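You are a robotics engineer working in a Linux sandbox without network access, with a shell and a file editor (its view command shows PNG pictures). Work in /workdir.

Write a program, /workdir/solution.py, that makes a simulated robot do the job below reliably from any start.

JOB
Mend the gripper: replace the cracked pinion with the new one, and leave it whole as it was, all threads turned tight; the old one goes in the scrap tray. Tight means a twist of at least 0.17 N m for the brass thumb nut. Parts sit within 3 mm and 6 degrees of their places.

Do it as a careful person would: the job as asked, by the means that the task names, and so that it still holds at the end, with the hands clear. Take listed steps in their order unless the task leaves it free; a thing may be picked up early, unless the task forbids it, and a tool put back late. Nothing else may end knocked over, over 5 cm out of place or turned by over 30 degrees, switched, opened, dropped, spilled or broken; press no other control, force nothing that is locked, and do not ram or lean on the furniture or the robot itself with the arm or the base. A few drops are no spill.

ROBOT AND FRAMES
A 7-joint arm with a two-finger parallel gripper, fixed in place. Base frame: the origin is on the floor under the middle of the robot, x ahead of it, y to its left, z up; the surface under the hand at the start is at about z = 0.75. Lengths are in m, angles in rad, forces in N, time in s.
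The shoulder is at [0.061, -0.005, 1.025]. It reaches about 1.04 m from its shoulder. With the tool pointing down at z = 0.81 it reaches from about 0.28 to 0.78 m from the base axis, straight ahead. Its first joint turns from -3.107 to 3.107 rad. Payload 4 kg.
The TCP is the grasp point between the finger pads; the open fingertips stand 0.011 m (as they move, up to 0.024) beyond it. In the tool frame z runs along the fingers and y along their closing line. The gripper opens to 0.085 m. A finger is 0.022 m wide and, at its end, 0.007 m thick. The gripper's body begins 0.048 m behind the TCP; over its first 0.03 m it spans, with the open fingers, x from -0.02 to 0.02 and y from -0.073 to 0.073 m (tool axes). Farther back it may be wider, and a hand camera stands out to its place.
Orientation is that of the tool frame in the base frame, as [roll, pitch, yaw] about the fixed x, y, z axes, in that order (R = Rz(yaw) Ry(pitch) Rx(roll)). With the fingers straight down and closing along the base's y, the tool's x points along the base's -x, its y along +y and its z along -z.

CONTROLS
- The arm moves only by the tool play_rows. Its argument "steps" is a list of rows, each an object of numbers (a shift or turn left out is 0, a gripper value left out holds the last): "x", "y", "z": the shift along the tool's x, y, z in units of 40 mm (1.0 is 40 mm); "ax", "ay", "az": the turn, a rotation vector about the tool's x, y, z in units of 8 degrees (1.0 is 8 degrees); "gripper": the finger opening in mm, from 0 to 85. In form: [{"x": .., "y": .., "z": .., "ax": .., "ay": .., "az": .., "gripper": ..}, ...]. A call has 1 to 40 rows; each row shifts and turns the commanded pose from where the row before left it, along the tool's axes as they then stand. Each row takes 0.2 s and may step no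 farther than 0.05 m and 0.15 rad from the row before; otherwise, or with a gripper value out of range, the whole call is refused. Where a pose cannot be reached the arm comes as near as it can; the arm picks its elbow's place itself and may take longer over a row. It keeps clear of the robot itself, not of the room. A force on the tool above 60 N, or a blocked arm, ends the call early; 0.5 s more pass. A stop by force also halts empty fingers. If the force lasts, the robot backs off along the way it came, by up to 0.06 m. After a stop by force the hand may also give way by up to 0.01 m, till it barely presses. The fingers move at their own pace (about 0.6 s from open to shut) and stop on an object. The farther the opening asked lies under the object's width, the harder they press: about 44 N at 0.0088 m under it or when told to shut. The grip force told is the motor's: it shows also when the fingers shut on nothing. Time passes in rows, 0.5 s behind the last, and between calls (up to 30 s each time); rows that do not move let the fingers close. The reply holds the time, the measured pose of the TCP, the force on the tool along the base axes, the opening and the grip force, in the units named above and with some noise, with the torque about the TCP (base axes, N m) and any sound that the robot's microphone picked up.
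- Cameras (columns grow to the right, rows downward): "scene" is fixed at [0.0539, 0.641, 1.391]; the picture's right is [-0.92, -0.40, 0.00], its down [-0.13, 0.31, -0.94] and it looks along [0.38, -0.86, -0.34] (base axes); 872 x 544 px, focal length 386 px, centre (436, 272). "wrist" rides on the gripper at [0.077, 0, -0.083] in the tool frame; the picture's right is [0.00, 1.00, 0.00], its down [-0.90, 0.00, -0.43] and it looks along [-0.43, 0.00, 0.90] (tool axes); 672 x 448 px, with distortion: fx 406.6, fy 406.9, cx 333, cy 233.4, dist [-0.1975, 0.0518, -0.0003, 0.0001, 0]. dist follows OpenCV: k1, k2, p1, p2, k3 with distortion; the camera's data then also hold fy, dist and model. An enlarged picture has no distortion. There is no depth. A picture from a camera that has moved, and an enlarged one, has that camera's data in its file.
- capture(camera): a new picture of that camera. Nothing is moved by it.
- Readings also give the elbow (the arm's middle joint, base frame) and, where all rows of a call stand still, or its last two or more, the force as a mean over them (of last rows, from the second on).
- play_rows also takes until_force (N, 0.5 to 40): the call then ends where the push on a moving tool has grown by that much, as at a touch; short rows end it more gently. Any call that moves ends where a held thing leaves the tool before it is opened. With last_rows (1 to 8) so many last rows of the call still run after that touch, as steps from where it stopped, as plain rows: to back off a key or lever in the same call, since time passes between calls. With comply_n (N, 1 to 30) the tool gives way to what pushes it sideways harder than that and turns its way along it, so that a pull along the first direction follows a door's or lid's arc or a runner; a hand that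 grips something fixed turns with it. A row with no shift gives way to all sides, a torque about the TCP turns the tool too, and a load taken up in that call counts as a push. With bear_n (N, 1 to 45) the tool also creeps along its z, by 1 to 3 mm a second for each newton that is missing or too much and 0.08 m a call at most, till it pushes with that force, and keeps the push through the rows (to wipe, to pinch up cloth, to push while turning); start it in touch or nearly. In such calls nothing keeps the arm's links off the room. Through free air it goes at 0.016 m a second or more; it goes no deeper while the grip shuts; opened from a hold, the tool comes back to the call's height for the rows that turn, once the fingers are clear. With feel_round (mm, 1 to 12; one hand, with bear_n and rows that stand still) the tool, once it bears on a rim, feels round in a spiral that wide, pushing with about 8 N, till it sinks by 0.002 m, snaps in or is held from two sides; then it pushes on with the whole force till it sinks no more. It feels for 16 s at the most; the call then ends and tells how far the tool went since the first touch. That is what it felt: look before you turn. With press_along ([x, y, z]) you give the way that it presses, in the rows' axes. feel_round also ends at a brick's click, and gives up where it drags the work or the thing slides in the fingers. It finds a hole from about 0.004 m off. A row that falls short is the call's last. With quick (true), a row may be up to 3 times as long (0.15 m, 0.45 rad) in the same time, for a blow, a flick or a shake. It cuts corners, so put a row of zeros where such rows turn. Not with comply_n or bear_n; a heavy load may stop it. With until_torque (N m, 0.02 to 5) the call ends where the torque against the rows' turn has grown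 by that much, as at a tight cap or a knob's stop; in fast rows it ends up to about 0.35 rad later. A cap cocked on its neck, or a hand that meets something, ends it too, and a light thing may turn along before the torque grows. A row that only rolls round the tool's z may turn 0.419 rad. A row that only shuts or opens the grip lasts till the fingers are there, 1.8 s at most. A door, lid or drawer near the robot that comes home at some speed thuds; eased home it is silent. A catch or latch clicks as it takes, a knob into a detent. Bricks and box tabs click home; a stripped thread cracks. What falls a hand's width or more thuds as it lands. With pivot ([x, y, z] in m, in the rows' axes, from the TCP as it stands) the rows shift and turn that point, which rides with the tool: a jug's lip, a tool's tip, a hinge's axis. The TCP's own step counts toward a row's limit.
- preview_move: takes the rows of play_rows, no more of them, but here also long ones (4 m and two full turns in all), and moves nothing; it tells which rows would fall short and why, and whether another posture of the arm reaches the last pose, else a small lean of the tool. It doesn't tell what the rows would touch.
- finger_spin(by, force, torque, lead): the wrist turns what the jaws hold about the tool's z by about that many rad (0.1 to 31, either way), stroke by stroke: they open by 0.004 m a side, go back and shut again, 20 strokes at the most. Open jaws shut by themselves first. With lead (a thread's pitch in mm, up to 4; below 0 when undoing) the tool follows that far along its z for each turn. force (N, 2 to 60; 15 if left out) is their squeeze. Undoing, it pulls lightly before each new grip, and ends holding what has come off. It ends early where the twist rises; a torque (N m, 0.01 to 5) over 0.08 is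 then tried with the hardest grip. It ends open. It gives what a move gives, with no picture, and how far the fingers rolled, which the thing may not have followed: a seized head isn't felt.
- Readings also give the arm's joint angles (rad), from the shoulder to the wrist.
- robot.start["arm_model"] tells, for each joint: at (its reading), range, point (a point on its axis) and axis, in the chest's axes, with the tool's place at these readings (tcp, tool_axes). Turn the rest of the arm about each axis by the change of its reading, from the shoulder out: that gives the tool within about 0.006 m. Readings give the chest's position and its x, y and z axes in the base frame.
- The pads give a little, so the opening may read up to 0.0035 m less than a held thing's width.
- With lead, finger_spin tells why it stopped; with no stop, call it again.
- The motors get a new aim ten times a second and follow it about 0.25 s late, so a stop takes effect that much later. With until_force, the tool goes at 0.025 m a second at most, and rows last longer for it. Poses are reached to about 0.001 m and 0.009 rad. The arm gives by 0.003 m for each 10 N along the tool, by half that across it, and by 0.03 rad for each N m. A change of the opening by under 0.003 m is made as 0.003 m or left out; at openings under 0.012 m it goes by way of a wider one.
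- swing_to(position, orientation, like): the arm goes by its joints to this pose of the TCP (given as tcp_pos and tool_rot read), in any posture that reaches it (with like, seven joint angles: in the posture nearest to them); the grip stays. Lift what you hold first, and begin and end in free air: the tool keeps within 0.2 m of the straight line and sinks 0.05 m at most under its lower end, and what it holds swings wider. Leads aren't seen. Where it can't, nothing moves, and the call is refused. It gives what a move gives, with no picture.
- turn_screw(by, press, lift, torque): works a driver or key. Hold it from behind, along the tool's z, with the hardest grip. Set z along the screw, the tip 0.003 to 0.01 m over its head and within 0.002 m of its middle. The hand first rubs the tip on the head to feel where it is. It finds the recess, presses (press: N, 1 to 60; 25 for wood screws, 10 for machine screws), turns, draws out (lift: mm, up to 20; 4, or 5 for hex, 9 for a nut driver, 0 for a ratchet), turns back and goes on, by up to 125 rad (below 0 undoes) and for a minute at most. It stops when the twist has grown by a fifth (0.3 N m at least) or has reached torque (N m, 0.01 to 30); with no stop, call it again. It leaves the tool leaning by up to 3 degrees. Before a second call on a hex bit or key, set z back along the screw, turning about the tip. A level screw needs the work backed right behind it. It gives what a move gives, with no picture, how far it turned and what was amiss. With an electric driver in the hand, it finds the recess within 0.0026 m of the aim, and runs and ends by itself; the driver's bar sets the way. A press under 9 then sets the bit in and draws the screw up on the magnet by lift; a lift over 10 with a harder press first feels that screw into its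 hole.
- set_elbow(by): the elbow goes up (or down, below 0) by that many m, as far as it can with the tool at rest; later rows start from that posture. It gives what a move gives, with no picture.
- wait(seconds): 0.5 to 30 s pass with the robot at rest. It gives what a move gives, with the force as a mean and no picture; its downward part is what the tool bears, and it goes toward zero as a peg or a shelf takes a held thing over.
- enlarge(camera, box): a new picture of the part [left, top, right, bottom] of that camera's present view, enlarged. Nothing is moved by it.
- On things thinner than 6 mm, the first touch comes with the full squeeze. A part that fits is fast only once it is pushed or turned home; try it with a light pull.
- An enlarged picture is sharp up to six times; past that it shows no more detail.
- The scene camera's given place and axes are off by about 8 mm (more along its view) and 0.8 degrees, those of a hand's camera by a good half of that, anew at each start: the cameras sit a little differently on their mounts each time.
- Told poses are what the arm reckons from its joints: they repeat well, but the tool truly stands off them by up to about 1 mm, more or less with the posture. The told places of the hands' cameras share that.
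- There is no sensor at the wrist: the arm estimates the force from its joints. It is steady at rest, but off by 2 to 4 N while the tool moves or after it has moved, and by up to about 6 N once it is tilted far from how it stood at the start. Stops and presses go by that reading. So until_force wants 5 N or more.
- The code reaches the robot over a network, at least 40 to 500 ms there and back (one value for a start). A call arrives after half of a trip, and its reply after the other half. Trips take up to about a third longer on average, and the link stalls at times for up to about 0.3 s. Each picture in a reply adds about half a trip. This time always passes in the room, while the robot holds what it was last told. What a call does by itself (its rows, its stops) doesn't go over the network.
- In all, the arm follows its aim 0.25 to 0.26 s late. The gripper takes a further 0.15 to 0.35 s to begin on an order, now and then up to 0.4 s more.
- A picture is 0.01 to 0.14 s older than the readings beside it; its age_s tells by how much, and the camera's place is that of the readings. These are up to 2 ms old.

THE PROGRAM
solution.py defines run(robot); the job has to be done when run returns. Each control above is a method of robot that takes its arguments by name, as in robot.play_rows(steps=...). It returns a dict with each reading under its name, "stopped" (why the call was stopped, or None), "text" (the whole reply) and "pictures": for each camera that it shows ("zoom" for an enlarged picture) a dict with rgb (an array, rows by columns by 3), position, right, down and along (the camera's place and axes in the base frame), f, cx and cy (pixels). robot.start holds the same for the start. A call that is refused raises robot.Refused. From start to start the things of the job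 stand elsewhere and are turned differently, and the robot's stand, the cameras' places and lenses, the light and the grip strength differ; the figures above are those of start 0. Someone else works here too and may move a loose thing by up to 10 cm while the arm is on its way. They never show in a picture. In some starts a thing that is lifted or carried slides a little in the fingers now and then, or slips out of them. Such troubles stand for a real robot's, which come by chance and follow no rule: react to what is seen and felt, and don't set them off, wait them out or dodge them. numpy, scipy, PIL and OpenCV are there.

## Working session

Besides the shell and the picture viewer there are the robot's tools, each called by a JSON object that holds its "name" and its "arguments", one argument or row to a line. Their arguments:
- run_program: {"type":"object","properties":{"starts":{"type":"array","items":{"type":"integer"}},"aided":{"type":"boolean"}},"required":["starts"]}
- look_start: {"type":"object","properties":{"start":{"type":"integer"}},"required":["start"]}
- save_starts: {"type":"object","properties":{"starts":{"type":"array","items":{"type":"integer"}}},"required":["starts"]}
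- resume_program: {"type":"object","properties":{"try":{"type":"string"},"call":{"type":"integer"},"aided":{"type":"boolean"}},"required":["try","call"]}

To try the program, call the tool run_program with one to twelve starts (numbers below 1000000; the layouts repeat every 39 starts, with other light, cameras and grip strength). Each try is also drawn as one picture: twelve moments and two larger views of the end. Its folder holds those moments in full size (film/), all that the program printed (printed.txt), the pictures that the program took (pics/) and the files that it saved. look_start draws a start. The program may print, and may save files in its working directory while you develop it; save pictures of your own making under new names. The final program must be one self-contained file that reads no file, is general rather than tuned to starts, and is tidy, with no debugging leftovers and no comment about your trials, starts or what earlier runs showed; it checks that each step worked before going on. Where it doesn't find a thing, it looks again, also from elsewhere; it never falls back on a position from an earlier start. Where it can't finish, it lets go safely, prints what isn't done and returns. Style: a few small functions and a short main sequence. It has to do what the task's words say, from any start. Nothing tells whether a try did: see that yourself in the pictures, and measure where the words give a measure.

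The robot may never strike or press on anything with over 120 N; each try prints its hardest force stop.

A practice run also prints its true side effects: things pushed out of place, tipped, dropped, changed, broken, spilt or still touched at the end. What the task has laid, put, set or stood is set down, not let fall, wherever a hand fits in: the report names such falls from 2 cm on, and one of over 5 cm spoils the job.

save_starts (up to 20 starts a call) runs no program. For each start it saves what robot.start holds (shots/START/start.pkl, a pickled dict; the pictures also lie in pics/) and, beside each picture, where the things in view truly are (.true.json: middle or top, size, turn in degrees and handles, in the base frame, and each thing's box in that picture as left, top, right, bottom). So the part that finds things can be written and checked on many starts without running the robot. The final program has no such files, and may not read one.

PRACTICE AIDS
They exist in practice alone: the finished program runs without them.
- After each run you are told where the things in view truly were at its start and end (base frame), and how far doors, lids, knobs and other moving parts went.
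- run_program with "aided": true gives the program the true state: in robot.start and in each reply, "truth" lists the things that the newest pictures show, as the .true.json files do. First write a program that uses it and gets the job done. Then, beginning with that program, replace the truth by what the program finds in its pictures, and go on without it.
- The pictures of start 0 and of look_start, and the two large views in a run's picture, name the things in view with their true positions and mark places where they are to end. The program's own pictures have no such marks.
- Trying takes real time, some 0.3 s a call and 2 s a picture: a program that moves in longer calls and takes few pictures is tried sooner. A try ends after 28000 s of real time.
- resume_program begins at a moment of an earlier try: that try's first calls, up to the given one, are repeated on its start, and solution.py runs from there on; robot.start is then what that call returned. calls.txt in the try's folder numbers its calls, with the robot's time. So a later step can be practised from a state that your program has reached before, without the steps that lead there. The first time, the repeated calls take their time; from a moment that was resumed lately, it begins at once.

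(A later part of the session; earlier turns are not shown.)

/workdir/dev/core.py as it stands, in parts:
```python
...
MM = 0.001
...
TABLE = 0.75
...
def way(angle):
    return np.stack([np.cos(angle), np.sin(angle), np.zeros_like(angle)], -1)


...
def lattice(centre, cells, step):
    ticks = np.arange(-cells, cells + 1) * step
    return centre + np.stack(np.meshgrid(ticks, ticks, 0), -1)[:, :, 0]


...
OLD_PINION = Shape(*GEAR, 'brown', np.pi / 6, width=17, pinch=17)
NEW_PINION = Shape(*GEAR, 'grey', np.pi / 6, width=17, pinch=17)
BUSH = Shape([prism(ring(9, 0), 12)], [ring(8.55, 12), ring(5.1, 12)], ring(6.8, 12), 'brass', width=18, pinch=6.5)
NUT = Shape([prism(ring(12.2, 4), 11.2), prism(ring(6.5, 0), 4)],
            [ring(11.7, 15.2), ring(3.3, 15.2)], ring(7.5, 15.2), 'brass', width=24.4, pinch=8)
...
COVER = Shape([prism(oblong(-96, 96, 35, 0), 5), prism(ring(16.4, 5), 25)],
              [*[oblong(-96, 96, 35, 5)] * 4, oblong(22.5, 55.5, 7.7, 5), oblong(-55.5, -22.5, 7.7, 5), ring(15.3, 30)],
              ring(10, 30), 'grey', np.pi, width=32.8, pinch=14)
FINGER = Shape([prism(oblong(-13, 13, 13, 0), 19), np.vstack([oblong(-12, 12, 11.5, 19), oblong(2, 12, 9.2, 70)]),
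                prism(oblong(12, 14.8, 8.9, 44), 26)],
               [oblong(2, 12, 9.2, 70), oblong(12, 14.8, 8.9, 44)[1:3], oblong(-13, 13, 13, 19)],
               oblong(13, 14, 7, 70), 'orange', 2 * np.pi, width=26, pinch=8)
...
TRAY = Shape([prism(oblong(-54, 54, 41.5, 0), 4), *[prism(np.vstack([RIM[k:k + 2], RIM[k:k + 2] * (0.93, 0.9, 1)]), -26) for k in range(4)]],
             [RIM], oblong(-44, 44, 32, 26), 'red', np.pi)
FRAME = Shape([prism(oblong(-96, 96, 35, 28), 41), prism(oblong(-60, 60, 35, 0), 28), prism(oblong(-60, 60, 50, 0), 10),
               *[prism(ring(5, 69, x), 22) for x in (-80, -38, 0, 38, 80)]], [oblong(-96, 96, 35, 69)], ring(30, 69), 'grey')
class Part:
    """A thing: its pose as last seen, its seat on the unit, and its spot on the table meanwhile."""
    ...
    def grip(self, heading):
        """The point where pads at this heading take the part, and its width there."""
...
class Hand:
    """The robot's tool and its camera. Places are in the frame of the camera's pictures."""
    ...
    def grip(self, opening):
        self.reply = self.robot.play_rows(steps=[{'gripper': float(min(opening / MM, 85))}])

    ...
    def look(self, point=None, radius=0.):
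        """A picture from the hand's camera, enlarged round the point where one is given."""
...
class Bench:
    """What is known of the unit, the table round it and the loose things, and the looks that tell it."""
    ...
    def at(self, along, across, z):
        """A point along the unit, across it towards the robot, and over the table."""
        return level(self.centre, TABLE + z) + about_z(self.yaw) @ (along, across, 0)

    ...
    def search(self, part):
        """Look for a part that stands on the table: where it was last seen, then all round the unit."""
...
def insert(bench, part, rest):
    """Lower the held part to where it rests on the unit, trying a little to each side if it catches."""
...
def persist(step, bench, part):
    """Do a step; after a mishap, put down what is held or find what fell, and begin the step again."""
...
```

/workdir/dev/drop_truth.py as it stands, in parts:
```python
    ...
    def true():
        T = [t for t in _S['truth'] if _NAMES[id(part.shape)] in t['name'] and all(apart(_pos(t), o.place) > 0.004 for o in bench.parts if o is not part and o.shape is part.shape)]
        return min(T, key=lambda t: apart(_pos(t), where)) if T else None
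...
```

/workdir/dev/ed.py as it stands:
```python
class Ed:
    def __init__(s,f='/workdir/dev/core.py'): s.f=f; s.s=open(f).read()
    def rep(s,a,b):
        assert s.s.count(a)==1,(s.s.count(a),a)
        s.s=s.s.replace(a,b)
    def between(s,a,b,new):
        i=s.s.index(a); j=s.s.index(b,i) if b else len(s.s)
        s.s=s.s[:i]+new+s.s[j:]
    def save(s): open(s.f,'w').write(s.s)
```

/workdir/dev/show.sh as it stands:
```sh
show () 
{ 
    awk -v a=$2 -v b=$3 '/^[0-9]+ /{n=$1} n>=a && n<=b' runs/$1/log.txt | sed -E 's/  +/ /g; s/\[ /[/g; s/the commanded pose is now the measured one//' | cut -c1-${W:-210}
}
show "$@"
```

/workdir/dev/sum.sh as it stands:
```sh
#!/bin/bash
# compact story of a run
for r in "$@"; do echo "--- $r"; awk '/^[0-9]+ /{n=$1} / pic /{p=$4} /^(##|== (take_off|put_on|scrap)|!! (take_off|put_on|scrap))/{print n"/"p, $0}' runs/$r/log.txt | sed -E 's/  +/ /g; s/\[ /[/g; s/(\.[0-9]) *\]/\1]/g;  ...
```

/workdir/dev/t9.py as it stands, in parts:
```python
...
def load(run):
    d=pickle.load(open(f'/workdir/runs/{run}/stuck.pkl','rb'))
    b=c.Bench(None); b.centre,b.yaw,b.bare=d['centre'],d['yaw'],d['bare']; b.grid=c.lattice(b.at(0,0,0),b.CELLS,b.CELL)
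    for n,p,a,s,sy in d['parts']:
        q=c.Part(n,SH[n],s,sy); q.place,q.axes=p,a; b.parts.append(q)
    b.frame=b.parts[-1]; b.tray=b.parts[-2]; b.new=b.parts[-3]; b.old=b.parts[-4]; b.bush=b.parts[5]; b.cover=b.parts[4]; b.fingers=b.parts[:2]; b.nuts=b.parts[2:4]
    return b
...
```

View /tmp/a.png

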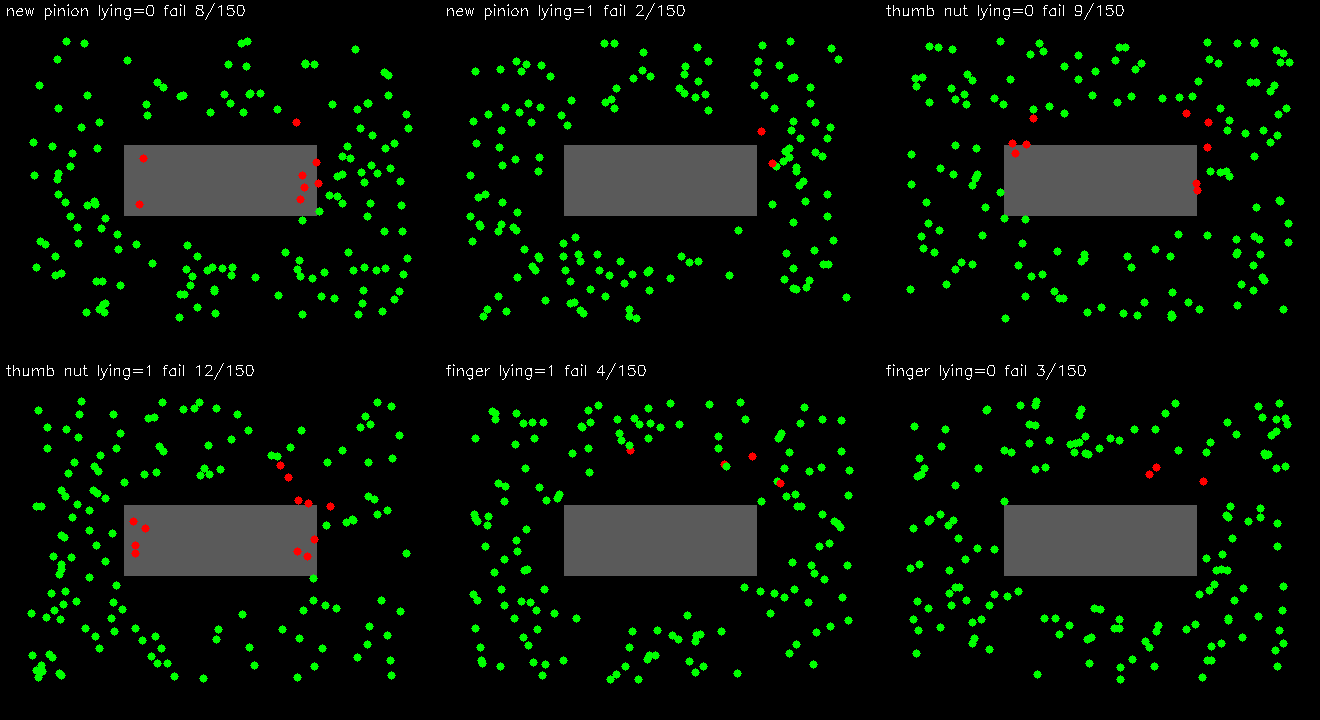

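```bash
cd /workdir; ls shots | tr '\n' ' '; ls shots/9 shots/9/pics; python3 -c "
import json;d=json.load(open('shots/9/pics/000_scene.true.json'));print(str(d)[:900])"; cat dev/core.py dev/tail.py > solution.py
```

```text
0 1 10 11 12 13 14 15 16 17 18 19 2 20 21 22 23 24 25 26 27 28 29 3 30 31 32 33 34 35 36 37 38 39 4 5 6 7 8 9 shots/9:
pics
start.pkl

shots/9/pics:
000_scene.json
000_scene.png
000_scene.true.json
000_wrist.json
000_wrist.png
000_wrist.true.json
{'time_s': 0.0, 'things': [{'name': 'new pinion', 'centre': [0.618, -0.456, 0.761], 'size': [0.034, 0.034, 0.022], 'yaw': -135.0, 'tilt': 0, 'foot_top_z': [0.75, 0.772], 'box': [427, 368, 445, 385]}, {'name': 'gripper cover', 'centre': [0.647, -0.35, 0.834], 'size': [0.192, 0.07, 0.03], 'yaw': -135.0, 'tilt': 0, 'foot_top_z': [0.819, 0.849], 'box': [342, 298, 428, 388]}, {'name': 'gripper finger', 'centre': [0.621, -0.376, 0.861], 'size': [0.028, 0.026, 0.07], 'yaw': -135.0, 'tilt': 0, 'foot_top_z': [0.826, 0.896], 'box': [383, 324, 403, 361]}, {'name': 'brass thumb nut', 'centre': [0.704, -0.293, 0.832], 'size': [0.024, 0.024, 0.015], 'yaw': -135.0, 'tilt': 0, 'foot_top_z': [0.824, 0.839], 'box': [354, 302, 367, 315]}, {'name': 'gripper finger', 'centre': [0.673, -0.324, 0.861], 'size': [0.028, 0.026, 0.07], 'yaw': 45.0, 'tilt': 0, 'foot_top_z': [0.826, 0.896], 'box': [362, 302, 381, 33
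```

{"name": "run_program", "arguments": {
  "starts": [48,61]
}}

```text
start 48: the program ran to its end; ended at 1077 s after 432 calls; force stops 0; side effects: none; picture: runs/026_start48/film.png
truly, at the start (base frame, m): new pinion middle [0.618, -0.456, 0.761], turned -135.0 degrees; gripper cover middle [0.647, -0.35, 0.834], turned -135.0 degrees; gripper finger middle [0.621, -0.376, 0.861], turned -135.0 degrees; brass thumb nut middle [0.704, -0.293, 0.832], turned -135.0 degrees; gripper finger middle [0.673, -0.324, 0.861], turned 45.0 degrees; brass thumb nut middle [0.59, -0.407, 0.832], turned -135.0 degrees; scrap tray top [0.464, -0.471, 0.754], turned 19.0 degrees; scrap tray middle [0.464, -0.471, 0.763], turned 19.0 degrees
truly, at the end (base frame, m): jaw rack middle [0.634, -0.35, 0.823], turned -135.0 degrees; gripper cover middle [0.648, -0.35, 0.834], turned -135.0 degrees; gripper finger middle [0.62, -0.376, 0.861], turned -135.0 degrees; brass thumb nut middle [0.704, -0.293, 0.832], turned -180.0 degrees; gripper finger middle [0.674, -0.324, 0.861], turned 45.0 degrees; brass thumb nut middle [0.59, -0.407, 0.832], turned -170.0 degrees; cracked pinion middle [0.467, -0.471, 0.765], turned -135.0 degrees; scrap tray top [0.464, -0.471, 0.754], turned 19.0 degrees; scrap tray middle [0.464, -0.471, 0.763], turned 19.0 degrees; leaflet middle [0.829, -0.578, 0.883], turned -130.0 degrees
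The gripper is mended.

start 61: the program ran to its end; ended at 1131 s after 453 calls; force stops 0; side effects: none; picture: runs/026_start61/film.png
truly, at the start (base frame, m): new pinion middle [0.523, -0.414, 0.761], turned 133.0 degrees; gripper cover middle [0.612, -0.315, 0.834], turned -135.0 degrees; gripper finger middle [0.585, -0.341, 0.861], turned -135.0 degrees; brass thumb nut middle [0.668, -0.258, 0.832], turned -135.0 degrees; gripper finger middle [0.638, -0.289, 0.861], turned 45.0 degrees; brass thumb nut middle [0.555, -0.371, 0.832], turned -135.0 degrees; scrap tray top [0.396, -0.556, 0.754], turned 35.0 degrees
truly, at the end (base frame, m): jaw rack middle [0.6, -0.314, 0.823], turned -135.0 degrees; gripper cover middle [0.611, -0.314, 0.834], turned -135.0 degrees; gripper finger middle [0.586, -0.341, 0.861], turned -135.0 degrees; brass thumb nut middle [0.668, -0.258, 0.832], turned -178.0 degrees; gripper finger middle [0.638, -0.288, 0.861], turned 45.0 degrees; brass thumb nut middle [0.555, -0.371, 0.832], turned 178.0 degrees; cracked pinion middle [0.399, -0.555, 0.765], turned -135.0 degrees; scrap tray top [0.396, -0.556, 0.754], turned 35.0 degrees; leaflet middle [0.824, -0.479, 0.883], turned -141.0 degrees; scrap tray middle [0.396, -0.556, 0.763], turned 35.0 degrees
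The gripper is mended.
```

```bash
cd /workdir; cat > dev/mkresume.py <<'EOF'
import sys,pickle,zlib,base64,re
run,steps=sys.argv[1],sys.argv[2]
blob=base64.b64encode(zlib.compress(open(f'runs/{run}/stuck.pkl','rb').read())).decode()
mount=re.search(r'calibrated True mount (\[.*?\])',open(f'runs/{run}/log.txt').read()).group(1)
open('solution.py','w').write(open('dev/core.py').read()+open('dev/tail.py').read()+f'''
def _run(robot):
    import zlib, base64
    d = _pk.loads(zlib.decompress(base64.b64decode("{blob}")))
    SH = {{'finger':FINGER,'thumb nut':NUT,'cover':COVER,'bush':BUSH,'cracked pinion':OLD_PINION,'new pinion':NEW_PINION,'scrap tray':TRAY,'frame':FRAME}}
    robot.start = dict(robot.start, pictures=robot._r.capture(camera='wrist')['pictures'])
    b = Bench(Hand(robot)); b.centre, b.yaw, b.bare = d['centre'], d['yaw'], d['bare']; b.grid = lattice(b.at(0,0,0), b.CELLS, b.CELL)
    h = b.hand; h.mount = np.array({mount}) / 1000; h.look()
    h.tilt = np.arcsin(-h.axes[:, 2] @ way(h.heading))
    for n,p,a,s,sy in d['parts']:
        q = Part(n,SH[n],s,sy); q.place, q.axes = p, a; b.parts.append(q)
        if n not in ('frame', 'scrap tray') and p[2] == TABLE: q.spot = p
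    b.frame, b.tray, b.new, b.old, b.bush, b.cover = b.parts[:3:-1]; b.fingers = b.parts[:2]; b.nuts = b.parts[2:4]
    for step, i in {steps}:
        persist(step, b, b.parts[i])
''')
EOF
python3 dev/mkresume.py 025_start61 "[(put_on,1),(put_on,0)]"; tail -2 runs/025_start61/calls.txt | cut -c1-100; for s in 21 23 24 25; do tail -1 runs/023_start$s/calls.txt | cut -c1-60; N=400 dev/sum.sh 023_start$s | tail -2; done
```

```text
503 1255.4 s enlarge
504 1266.1 s play_rows
553 1426.5 s play_rows
549/101 == take_off bush
552/102 !! take_off Stuck the hand cannot get at the bush
100 171.4 s play_rows
96/33 == take_off finger
99/34 !! take_off Stuck the hand cannot get at the finger
627 1444.4 s play_rows
626/114 !! take_off Stuck the hand cannot get at the bush
626/114 !! put_on Stuck the hand cannot get at the bush
363 713.7 s play_rows
359/69 == take_off bush
362/70 !! take_off Stuck the hand cannot get at the bush
```

{"name": "resume_program", "arguments": {
  "try": "025_start61",
  "call": 502,
  "aided": true
}}

```text
start 61: the program crashed; ended at 1423 s after 83 calls; force stops 0; side effects: none; picture: runs/027_start61/film.png
truly, at the start (base frame, m): new pinion middle [0.523, -0.414, 0.761], turned 133.0 degrees; gripper cover middle [0.612, -0.315, 0.834], turned -135.0 degrees; gripper finger middle [0.585, -0.341, 0.861], turned -135.0 degrees; brass thumb nut middle [0.668, -0.258, 0.832], turned -135.0 degrees; gripper finger middle [0.638, -0.289, 0.861], turned 45.0 degrees; brass thumb nut middle [0.555, -0.371, 0.832], turned -135.0 degrees; scrap tray top [0.396, -0.556, 0.754], turned 35.0 degrees
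truly, at the end (base frame, m): jaw rack middle [0.599, -0.315, 0.823], turned -135.0 degrees; jaw rack middle [0.624, -0.314, 0.823], turned 45.0 degrees; gripper cover middle [0.612, -0.315, 0.834], turned 45.0 degrees; gripper finger middle [0.462, -0.404, 0.785], turned -135.0 degrees; brass thumb nut middle [0.668, -0.258, 0.832], turned -170.0 degrees; gripper finger middle [0.609, -0.15, 0.762], turned 135.0 degrees; brass thumb nut middle [0.555, -0.371, 0.832], turned -164.0 degrees; cracked pinion middle [0.399, -0.557, 0.765], turned -123.0 degrees; scrap tray top [0.396, -0.556, 0.754], turned 35.0 degrees
Trying again: the finger slipped.
Trying again: the finger does not stand where it was put.
Traceback (most recent call last):
  File "solution.py", line 1137, in run
    try: _run(_Proxy(robot))
         ~~~~^^^^^^^^^^^^^^^
  File "solution.py", line 1153, in _run
    persist(step, b, b.parts[i])
    ~~~~~~~^^^^^^^^^^^^^^^^^^^^^
  File "solution.py", line 1035, in persist
    return step(bench, part)
  File "solution.py", line 1108, in g
    try: return f(*a, **k)
                ~^^^^^^^^^
  File "solution.py", line 1006, in put_on
    take_off(bench, part)
    ~~~~~~~~^^^^^^^^^^^^^
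  File "solution.py", line 1108, in g
    try: return f(*a, **k)
                ~^^^^^^^^^
  File "solution.py", line 975, in take_off
    pick(bench, part)
    ~~~~^^^^^^^^^^^^^
  File "solution.py", line 1108, in g
    try: return f(*a, **k)
                ~^^^^^^^^^
  File "solution.py", line 841, in pick
    reach_for(bench, part)
    ~~~~~~~~~^^^^^^^^^^^^^
  File "solution.py", line 815, in reach_for
    bench.travel(place - back * facing(heading, tilt)[:, 2], heading, tilt)
    ~~~~~~~~~~~~^^^^^^^^^^^^^^^^^^^^^^^^^^^^^^^^^^^^^^^^^^^^^^^^^^^^^^^^^^^
  File "solution.py", line 519, in travel
    hand.move(level(goal, max(cruise, goal[2])), heading, tilt)
    ~~~~~~~~~^^^^^^^^^^^^^^^^^^^^^^^^^^^^^^^^^^^^^^^^^^^^^^^^^^
  File "solution.py", line 397, in move
    self.reply = self.robot.play_rows(steps=rows[first:first + 40], **limit)
                 ~~~~~~~~~~~~~~~~~~~~^^^^^^^^^^^^^^^^^^^^^^^^^^^^^^^^^^^^^^^
  File "solution.py", line 1074, in call
    r = f(**kw); _S['n'] += 1
Refused: row 20 steps farther than a row can; nothing moved
```

```bash
cd /workdir; N=400 dev/sum.sh 027_start61; W=150 dev/show.sh 027_start61 5 22 | grep -v truth; echo; W=150 dev/show.sh 027_start61 78 84 | grep -v truth | head -12
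```

```text
--- 027_start61
1/1 == put_on finger
1/1 == take_off finger
17/2 !! take_off finger slipped
17/2 !! put_on finger slipped
34/7 ## examine finger True 0.89 at [-24.1 82.6] true [-25.1 78.8 12. ] tilt 95 got 94 err [-0.2 3. 2.2]
34/7 == put_on finger
34/7 == take_off finger
55/9 !! take_off finger does not stand where it was put
55/9 !! put_on finger does not stand where it was put
77/14 ## examine finger True 0.85 at [113.7 117.7] true [113.5 118.5 12. ] tilt 95 got 92 err [1.8 -3.6 1.6]
77/14 == put_on finger
77/14 == take_off finger
81/15 !! take_off Refused row 20 steps farther than a row can; nothing moved
81/15 !! put_on Refused row 20 steps farther than a row can; nothing moved
5 capture pic 2 
== pick finger
6 play g78 t 1264.6 [549.2 -163.5 1044. ] e [0.3 -0.2 -0.1] [2. -2. 3.] F [-0.4 0.7 2. ] op 78.0 0 q [-0.1 -0. ] 
7 play 7 t 1266.7 [538.5 -269. 937.6] e [0.3 -0.7 -0.3] [3. 6. 3.] F [0.4 0.2 2.2] op 78.0 0 q [0.1 -0.4] 
8 play 5 t 1268.4 [537.5 -267.9 862. ] e [-0.7 0.4 0.2] [0. 5. -5.] F [0.7 2. 1.6] op 78.0 0 q [0.1 -0.4] 
9 play 2 t 1269.5 [538.5 -269.7 854. ] e [-0.4 -0.6 0.1] [0. 5. -5.] F [-0.1 -0.6 3.1] op 78.0 0 q [0.1 -0.4] 
10 play 2 t 1270.6 [538.5 -269.6 853.9] e [-0.4 -0.5 0. ] [0. 5. -5.] F [-0.1 -0.7 3.2] op 78.0 0 q [0.1 -0.4] 
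11 play 2 t 1271.7 [539.5 -269.1 853.8] e [0.6 -0. -0.1] [4. -4. 5.] F [1.2 0.5 2.2] op 78.0 0 q [0.1 -0.4] 
12 play 2 t 1272.9 [539.5 -269.1 853.7] e [0.6 -0. -0.2] [4. -4. 5.] F [1.2 0.4 2.2] op 78.0 0 q [0.1 -0.4] 
13 play 17 10 t 1277.0 [543.9 -276. 777.7] e [-0.5 0.4 0.3] [-3. 0. 3.] F [0.9 1.1 1.8] op 78.0 0 q [0.1 -0.4] 
14 play 2 t 1278.2 [544.1 -276.2 778.1] e [-0.3 0.2 0.7] [-4. -1. 3.] F [0.9 1.1 1.8] op 78.0 0 q [0.1 -0.4] 
15 play g0 t 1280.0 [544.2 -276.1 778.2] e [-0.1 0.2 0.4] [-3. -1. 2.] F [0.6 1.2 4.4] op 70.7 43 q [0.1 -0.4] 
== park
16 play 8 t 1282.2 [544.1 -275.9 885.7] e [-0.2 0.4 -52.2] [-2. -4. -3.] F [0.8 -0.2 0.2] op 19.2 0 q [0.1 -0.4] ['stopped in row 6: the held thing le
17 play g0 t 1283.1 [544.4 -276.2 886.1] e [0.1 0.1 0.4] [-1. -2. -3.] F [0.1 0.7 0.6] op 0.0 33 q [0.1 -0.4] 
!! park Mishap the finger slipped
!! take_off Mishap the finger slipped
!! put_on Mishap the finger slipped
18 play g15 t 1284.2 [544.4 -276.2 886. ] e [0. 0. -0.1] [0. -0. 0.] F [-0.1 0.6 0.6] op 14.7 0 q [0.1 -0.4] 
19 play 2 t 1285.3 [543.8 -276.1 894.1] e [-0.6 0.1 -0.8] [-1. -2. -0.] F [1.2 0.7 1.4] op 14.7 0 q [0.1 -0.4] 
20 play 7 t 1287.5 [530.8 -268.2 1043. ] e [-0.2 0.4 -0.4] [-1. -2. -3.] F [0.7 1.7 -0.6] op 14.7 0 q [-0. -0.] 
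21 play g85 t 1289.4 [531.1 -268.6 1043.3] e [0.2 -0.2 0.1] [-1. -2. -4.] F [1.6 1.3 -0.2] op 85.3 0 q [-0. -0.] 
22 capture pic 3 

78 play 15 t 1419.7 [503.8 -215.9 1043.5] e [-0.7 0.4 0. ] [6. -0. 0.] F [1.2 -0.6 1.1] op 85.3 0 q [-0.4 -0.1] 
79 play g85 t 1420.6 [503.8 -216. 1043.5] e [-0.3 0.1 0. ] [4. 3. 2.] F [1.3 -0.5 1. ] op 85.3 0 q [-0.4 -0.1] 
80 capture pic 15 
== pick finger
81 play g43 t 1423.0 [503.8 -216. 1043.5] e [-0.3 0.1 0. ] [4. 3. 2.] F [1.3 -0.6 1. ] op 44.0 0 q [-0.4 -0.1] 
!! pick Refused row 20 steps farther than a row can; nothing moved
!! take_off Refused row 20 steps farther than a row can; nothing moved
!! put_on Refused row 20 steps farther than a row can; nothing moved
Traceback (most recent call last):
 File "solution.py", line 1137, in run
 try: _run(_Proxy(robot))
 ~~~~^^^^^^^^^^^^^^^
```

```bash
cd /workdir; cat > /tmp/e.py <<'EOF'
import sys; sys.path.insert(0,'/workdir/dev')
from ed import Ed
e=Ed()
e.between("            turn = Rotation.from_matrix(self.axes.T @ axes).as_rotvec(degrees=True) / 8","        self.heading, self.tilt = heading, tilt",'''            turn = Rotation.from_matrix(self.axes.T @ axes).as_rotvec()
            parts = int(np.linalg.norm(turn) / 0.14) + 1
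            shift, turn = (aim - self.aim) / parts, turn / parts
            for _ in range(parts):
                yield dict(zip(('x', 'y', 'z', 'ax', 'ay', 'az'), np.r_[shift @ self.axes / 0.04, np.degrees(turn) / 8].tolist()))
                self.aim, self.axes = self.aim + shift, self.axes @ Rotation.from_rotvec(turn).as_matrix()
''')
e.save()
EOF
python3 /tmp/e.py; python3 dev/mkresume.py 025_start61 "[(put_on,1),(put_on,0)]"
```

```text
(no output)
```

{"name": "resume_program", "arguments": {
  "try": "025_start61",
  "call": 502,
  "aided": true
}}

```text
start 61: the program ran to its end; ended at 1457 s after 105 calls; force stops 0; side effects: none; picture: runs/028_start61/film.png
truly, at the start (base frame, m): new pinion middle [0.523, -0.414, 0.761], turned 133.0 degrees; gripper cover middle [0.612, -0.315, 0.834], turned -135.0 degrees; gripper finger middle [0.585, -0.341, 0.861], turned -135.0 degrees; brass thumb nut middle [0.668, -0.258, 0.832], turned -135.0 degrees; gripper finger middle [0.638, -0.289, 0.861], turned 45.0 degrees; brass thumb nut middle [0.555, -0.371, 0.832], turned -135.0 degrees; scrap tray top [0.396, -0.556, 0.754], turned 35.0 degrees
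truly, at the end (base frame, m): jaw rack middle [0.6, -0.314, 0.823], turned -135.0 degrees; gripper cover middle [0.612, -0.315, 0.834], turned 45.0 degrees; gripper finger middle [0.586, -0.341, 0.861], turned -135.0 degrees; brass thumb nut middle [0.668, -0.258, 0.832], turned -170.0 degrees; gripper finger middle [0.638, -0.287, 0.861], turned 45.0 degrees; brass thumb nut middle [0.555, -0.371, 0.832], turned -164.0 degrees; cracked pinion middle [0.399, -0.557, 0.765], turned -123.0 degrees; scrap tray top [0.396, -0.556, 0.754], turned 35.0 degrees; leaflet middle [0.824, -0.479, 0.883], turned -141.0 degrees; scrap tray middle [0.396, -0.556, 0.763], turned 35.0 degrees
Trying again: the finger does not stand where it was put.
```

```bash
cd /workdir; N=400 dev/sum.sh 028_start61;  python3 dev/mkresume.py 023_start23 "[(take_off,0)]"
```

```text
--- 028_start61
1/1 == put_on finger
1/1 == take_off finger
20/3 !! take_off finger does not stand where it was put
20/3 !! put_on finger does not stand where it was put
36/8 ## examine finger True 0.91 at [132.2 99.1] true [128.3 99.4 12. ] tilt 95 got 93 err [2. 1.4 1.6]
36/8 == put_on finger
36/8 == take_off finger
80/13 == put_on finger
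```

{"name": "resume_program", "arguments": {
  "try": "023_start23",
  "call": 98,
  "aided": true
}}

```text
start 23: the program ran to its end; ended at 389 s after 119 calls; force stops 0; side effects: none; picture: runs/029_start23/film.png
truly, at the start (base frame, m): new pinion middle [0.401, -0.391, 0.761], turned 114.0 degrees; gripper cover middle [0.612, -0.385, 0.834], turned -135.0 degrees; gripper finger middle [0.585, -0.412, 0.861], turned -135.0 degrees; brass thumb nut middle [0.668, -0.329, 0.832], turned -135.0 degrees; gripper finger middle [0.638, -0.359, 0.861], turned 45.0 degrees; brass thumb nut middle [0.555, -0.442, 0.832], turned -135.0 degrees; scrap tray top [0.46, -0.613, 0.754], turned -100.0 degrees
truly, at the end (base frame, m): jaw rack middle [0.599, -0.385, 0.823], turned -135.0 degrees; new pinion middle [0.401, -0.391, 0.761], turned 114.0 degrees; gripper cover middle [0.612, -0.385, 0.834], turned -135.0 degrees; gripper finger middle [0.455, -0.469, 0.785], turned 143.0 degrees; brass thumb nut middle [0.668, -0.329, 0.832], turned -135.0 degrees; gripper finger middle [0.638, -0.359, 0.861], turned 45.0 degrees; brass thumb nut middle [0.555, -0.442, 0.832], turned -135.0 degrees; scrap tray top [0.46, -0.613, 0.754], turned -100.0 degrees; scrap tray middle [0.46, -0.613, 0.763], turned -100.0 degrees; leaflet middle [0.807, -0.516, 0.883], turned -130.0 degrees
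Trying again: the finger was not gripped.
Trying again: the finger was not gripped.
Trying again: the finger does not stand where it was put.
```

```bash
cd /workdir; N=400 dev/sum.sh 029_start23 | grep -v "!!";  python3 dev/mkresume.py 023_start25 "[(take_off,5)]"
```

```text
--- 029_start23
1/1 == take_off finger
29/7 ## examine finger True 0.76 at [-98.8 -105.5] true [-98.9 -109.3 12. ] tilt 95 got 106 err [-1. -1.2 4.6]
29/7 == take_off finger
60/13 ## examine finger True 0.79 at [-100.2 -104.9] true [-99.6 -110. 12. ] tilt 95 got 94 err [-3.9 -0.4 1.6]
60/13 == take_off finger
100/20 ## examine finger True 0.91 at [-8.9 125. ] true [-8.8 126.1 12. ] tilt 95 got 94 err [0.5 -4.4 1.9]
100/20 == take_off finger
```

{"name": "resume_program", "arguments": {
  "try": "023_start25",
  "call": 361,
  "aided": true
}}

```text
start 25: the program ran to its end; ended at 810 s after 63 calls; force stops 0; side effects: none; picture: runs/030_start25/film.png
truly, at the start (base frame, m): new pinion middle [0.508, -0.269, 0.761], turned 50.0 degrees; gripper cover middle [0.541, -0.385, 0.834], turned -135.0 degrees; gripper finger middle [0.515, -0.412, 0.861], turned -135.0 degrees; brass thumb nut middle [0.597, -0.329, 0.832], turned -135.0 degrees; gripper finger middle [0.567, -0.359, 0.861], turned 45.0 degrees; brass thumb nut middle [0.484, -0.442, 0.832], turned -135.0 degrees; scrap tray top [0.365, -0.485, 0.754], turned 145.0 degrees
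truly, at the end (base frame, m): 
Trying again: the bush does not stand where it was put.
```

```bash
cd /workdir; N=400 dev/sum.sh 030_start25;  python3 dev/mkresume.py 023_start21 "[(take_off,5)]"
```

```text
--- 030_start25
1/1 == take_off bush
24/3 !! take_off bush does not stand where it was put
41/8 ## examine bush True 0.94 at [203.7 124.6] true [201.9 123.1 8. ] tilt 90 got 91 err [0.8 1.6 1.2]
41/8 == take_off bush
```

{"name": "resume_program", "arguments": {
  "try": "023_start21",
  "call": 551,
  "aided": true
}}

```text
start 21: the program ran to its end; ended at 1630 s after 96 calls; force stops 0; side effects: none; picture: runs/031_start21/film.png
truly, at the start (base frame, m): new pinion middle [0.475, -0.439, 0.761], turned -162.0 degrees; gripper cover middle [0.576, -0.35, 0.834], turned -135.0 degrees; gripper finger middle [0.55, -0.376, 0.861], turned -135.0 degrees; brass thumb nut middle [0.633, -0.293, 0.832], turned -135.0 degrees; gripper finger middle [0.602, -0.324, 0.861], turned 45.0 degrees; brass thumb nut middle [0.52, -0.407, 0.832], turned -135.0 degrees; scrap tray top [0.398, -0.259, 0.754], turned -37.0 degrees; scrap tray middle [0.398, -0.259, 0.763], turned -37.0 degrees
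truly, at the end (base frame, m): jaw rack middle [0.564, -0.35, 0.823], turned -135.0 degrees; jaw rack middle [0.589, -0.35, 0.823], turned 45.0 degrees; brass bush middle [0.706, -0.21, 0.756], turned -112.0 degrees; gripper cover middle [0.517, -0.09, 0.765], turned -135.0 degrees; brass thumb nut middle [0.637, -0.17, 0.757], turned 59.0 degrees; gripper finger middle [0.546, -0.211, 0.785], turned 45.0 degrees; cracked pinion middle [0.576, -0.35, 0.82], turned -136.0 degrees; scrap tray top [0.398, -0.259, 0.754], turned -37.0 degrees; scrap tray middle [0.398, -0.259, 0.763], turned -37.0 degrees; leaflet middle [0.716, -0.586, 0.883], turned -143.0 degrees
Trying again: the bush slipped.
Trying again: the bush does not stand where it was put.
```

```bash
cd /workdir; N=400 dev/sum.sh 031_start21;  python3 dev/mkresume.py 023_start24 "[(put_on,5)]"
```

```text
--- 031_start21
1/1 == take_off bush
18/2 !! take_off bush slipped
34/7 ## examine bush True 0.94 at [199.8 16.9] true [197.5 16.1 8. ] tilt 90 got 90 err [0.3 1.5 -0. ]
34/7 == take_off bush
55/9 !! take_off bush does not stand where it was put
71/14 ## examine bush True 0.94 at [-180.8 179.4] true [-182.9 177.4 8. ] tilt 90 got 90 err [0.5 0.7 -0.2]
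71/14 == take_off bush
```

{"name": "resume_program", "arguments": {
  "try": "023_start24",
  "call": 625,
  "aided": true
}}

```text
start 24: the program ran to its end; ended at 1519 s after 58 calls; force stops 0; side effects: none; picture: runs/032_start24/film.png
truly, at the start (base frame, m): new pinion middle [0.342, -0.499, 0.761], turned -23.0 degrees; gripper cover middle [0.576, -0.421, 0.834], turned -135.0 degrees; gripper finger middle [0.55, -0.447, 0.861], turned -135.0 degrees; brass thumb nut middle [0.633, -0.364, 0.832], turned -135.0 degrees; gripper finger middle [0.602, -0.395, 0.861], turned 45.0 degrees; brass thumb nut middle [0.52, -0.477, 0.832], turned -135.0 degrees; scrap tray top [0.367, -0.677, 0.754], turned -101.0 degrees; scrap tray middle [0.367, -0.677, 0.763], turned -101.0 degrees
truly, at the end (base frame, m): jaw rack middle [0.564, -0.421, 0.823], turned -135.0 degrees; jaw rack middle [0.589, -0.422, 0.823], turned 45.0 degrees; new pinion middle [0.577, -0.421, 0.82], turned -17.0 degrees; brass bush middle [0.577, -0.421, 0.837], turned -179.0 degrees; gripper cover middle [0.416, -0.251, 0.765], turned -135.0 degrees; gripper finger middle [0.438, -0.391, 0.785], turned -135.0 degrees; brass thumb nut middle [0.676, -0.281, 0.757], turned -65.0 degrees; gripper finger middle [0.667, -0.192, 0.785], turned 45.0 degrees; brass thumb nut middle [0.456, -0.542, 0.757], turned 53.0 degrees; cracked pinion middle [0.37, -0.678, 0.765], turned -133.0 degrees; scrap tray top [0.367, -0.677, 0.754], turned -101.0 degrees; leaflet middle [0.792, -0.605, 0.883], turned -129.0 degrees; scrap tray middle [0.367, -0.677, 0.763], turned -101.0 degrees
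```

```bash
cd /workdir; grep -B1 "pick Mishap" runs/029_start23/log.txt | sed -E 's/  +/ /g' | cut -c1-130; grep "play g0" runs/029_start23/log.txt | sed -E 's/  +/ /g' | cut -c1-130;  W=170 dev/show.sh 031_start21 13 18 | grep -v truth
```

```text
12 play g0 t 187.3 [ 606.5 -506.8 778.8] e [-0. 0.2 0.7] [ 2. -1. -3.] F [ 1. -0.8 1. ] op 26.4 38 q [-0.2 -0.5] 
!! pick Mishap the finger was not gripped
--
43 play g0 t 241.5 [ 602.4 -513.6 781.7] e [-0.3 0.3 0.6] [1. 1. 0.] F [ 0.3 0.7 -0.2] op 25.9 38 q [-0.2 -0.1] 
!! pick Mishap the finger was not gripped
12 play g0 t 187.3 [ 606.5 -506.8 778.8] e [-0. 0.2 0.7] [ 2. -1. -3.] F [ 1. -0.8 1. ] op 26.4 38 q [-0.2 -0.5] 
43 play g0 t 241.5 [ 602.4 -513.6 781.7] e [-0.3 0.3 0.6] [1. 1. 0.] F [ 0.3 0.7 -0.2] op 25.9 38 q [-0.2 -0.1] 
74 play g0 t 295.9 [ 600.6 -512.8 783.6] e [-0.9 0.3 0.9] [-1. -1. 0.] F [-1.2 0. 0.2] op 25.9 38 q [-0.2 -0.1] 
110 play g0 t 370.8 [ 510.5 -307.7 774.2] e [ 0.1 0.1 -0. ] [-0. 3. 0.] F [0.5 2.5 1.2] op 26.4 38 q [ 0.5 -2.2] 
13 play 2 t 1443.3 [630.1 -327.3 846. ] e [-1. -0.4 1.5] [1. -1. 0.] F [0.1 -0.4 -1.8] op 20.5 0 q [-0.2 -0.4] 
14 play g0 t 1445.1 [630.3 -326.7 845.2] e [-0.3 0.4 -0.1] [-2. 5. 5.] F [0.7 0.1 -0.5] op 11.9 35 q [-0.2 -0.4] 
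== park
15 play 3 t 1446.8 [630.6 -326.8 895.1] e [0. 0.3 -0.1] [-2. 5. 5.] F [1. -0.4 -1.1] op 11.9 35 q [-0.2 -0.3] 
16 play 16 t 1451.0 [704.2 -211.6 894.9] e [-0. 0.6 -0.3] [-6. 1. -0.] F [1. -0.6 -1.2] op 11.9 0 q [0.1 -2. ] 
17 play 5 t 1452.0 [704. -211.7 894.8] e [-0.2 0.5 76.8] [-5. 2. 2.] F [1.2 -0.7 -0.7] op 0.0 25 q [0.1 -2. ] ['heard: thud', 'stopped in row 1: the held thing left the t
18 play g0 t 1453.2 [704. -211.7 894.8] e [-0.2 0.5 0. ] [-5. 2. 2.] F [1.2 -0.6 -0.7] op 0.0 25 q [0.1 -2. ] 
!! park Mishap the bush slipped
!! take_off Mishap the bush slipped
```

```bash
cd /workdir; cat > /tmp/e.py <<'EOF'
import sys; sys.path.insert(0,'/workdir/dev')
from ed import Ed
e=Ed()
e.rep("part.grip(hand.heading)[1]) > 4 * MM:","part.grip(hand.heading)[1]) > (4 if part.upright else 8) * MM:")
e.save()
EOF
python3 /tmp/e.py; cat dev/core.py dev/tail.py > solution.py; cp dev/core.py dev/core_033.py
```

```text
(no output)
```

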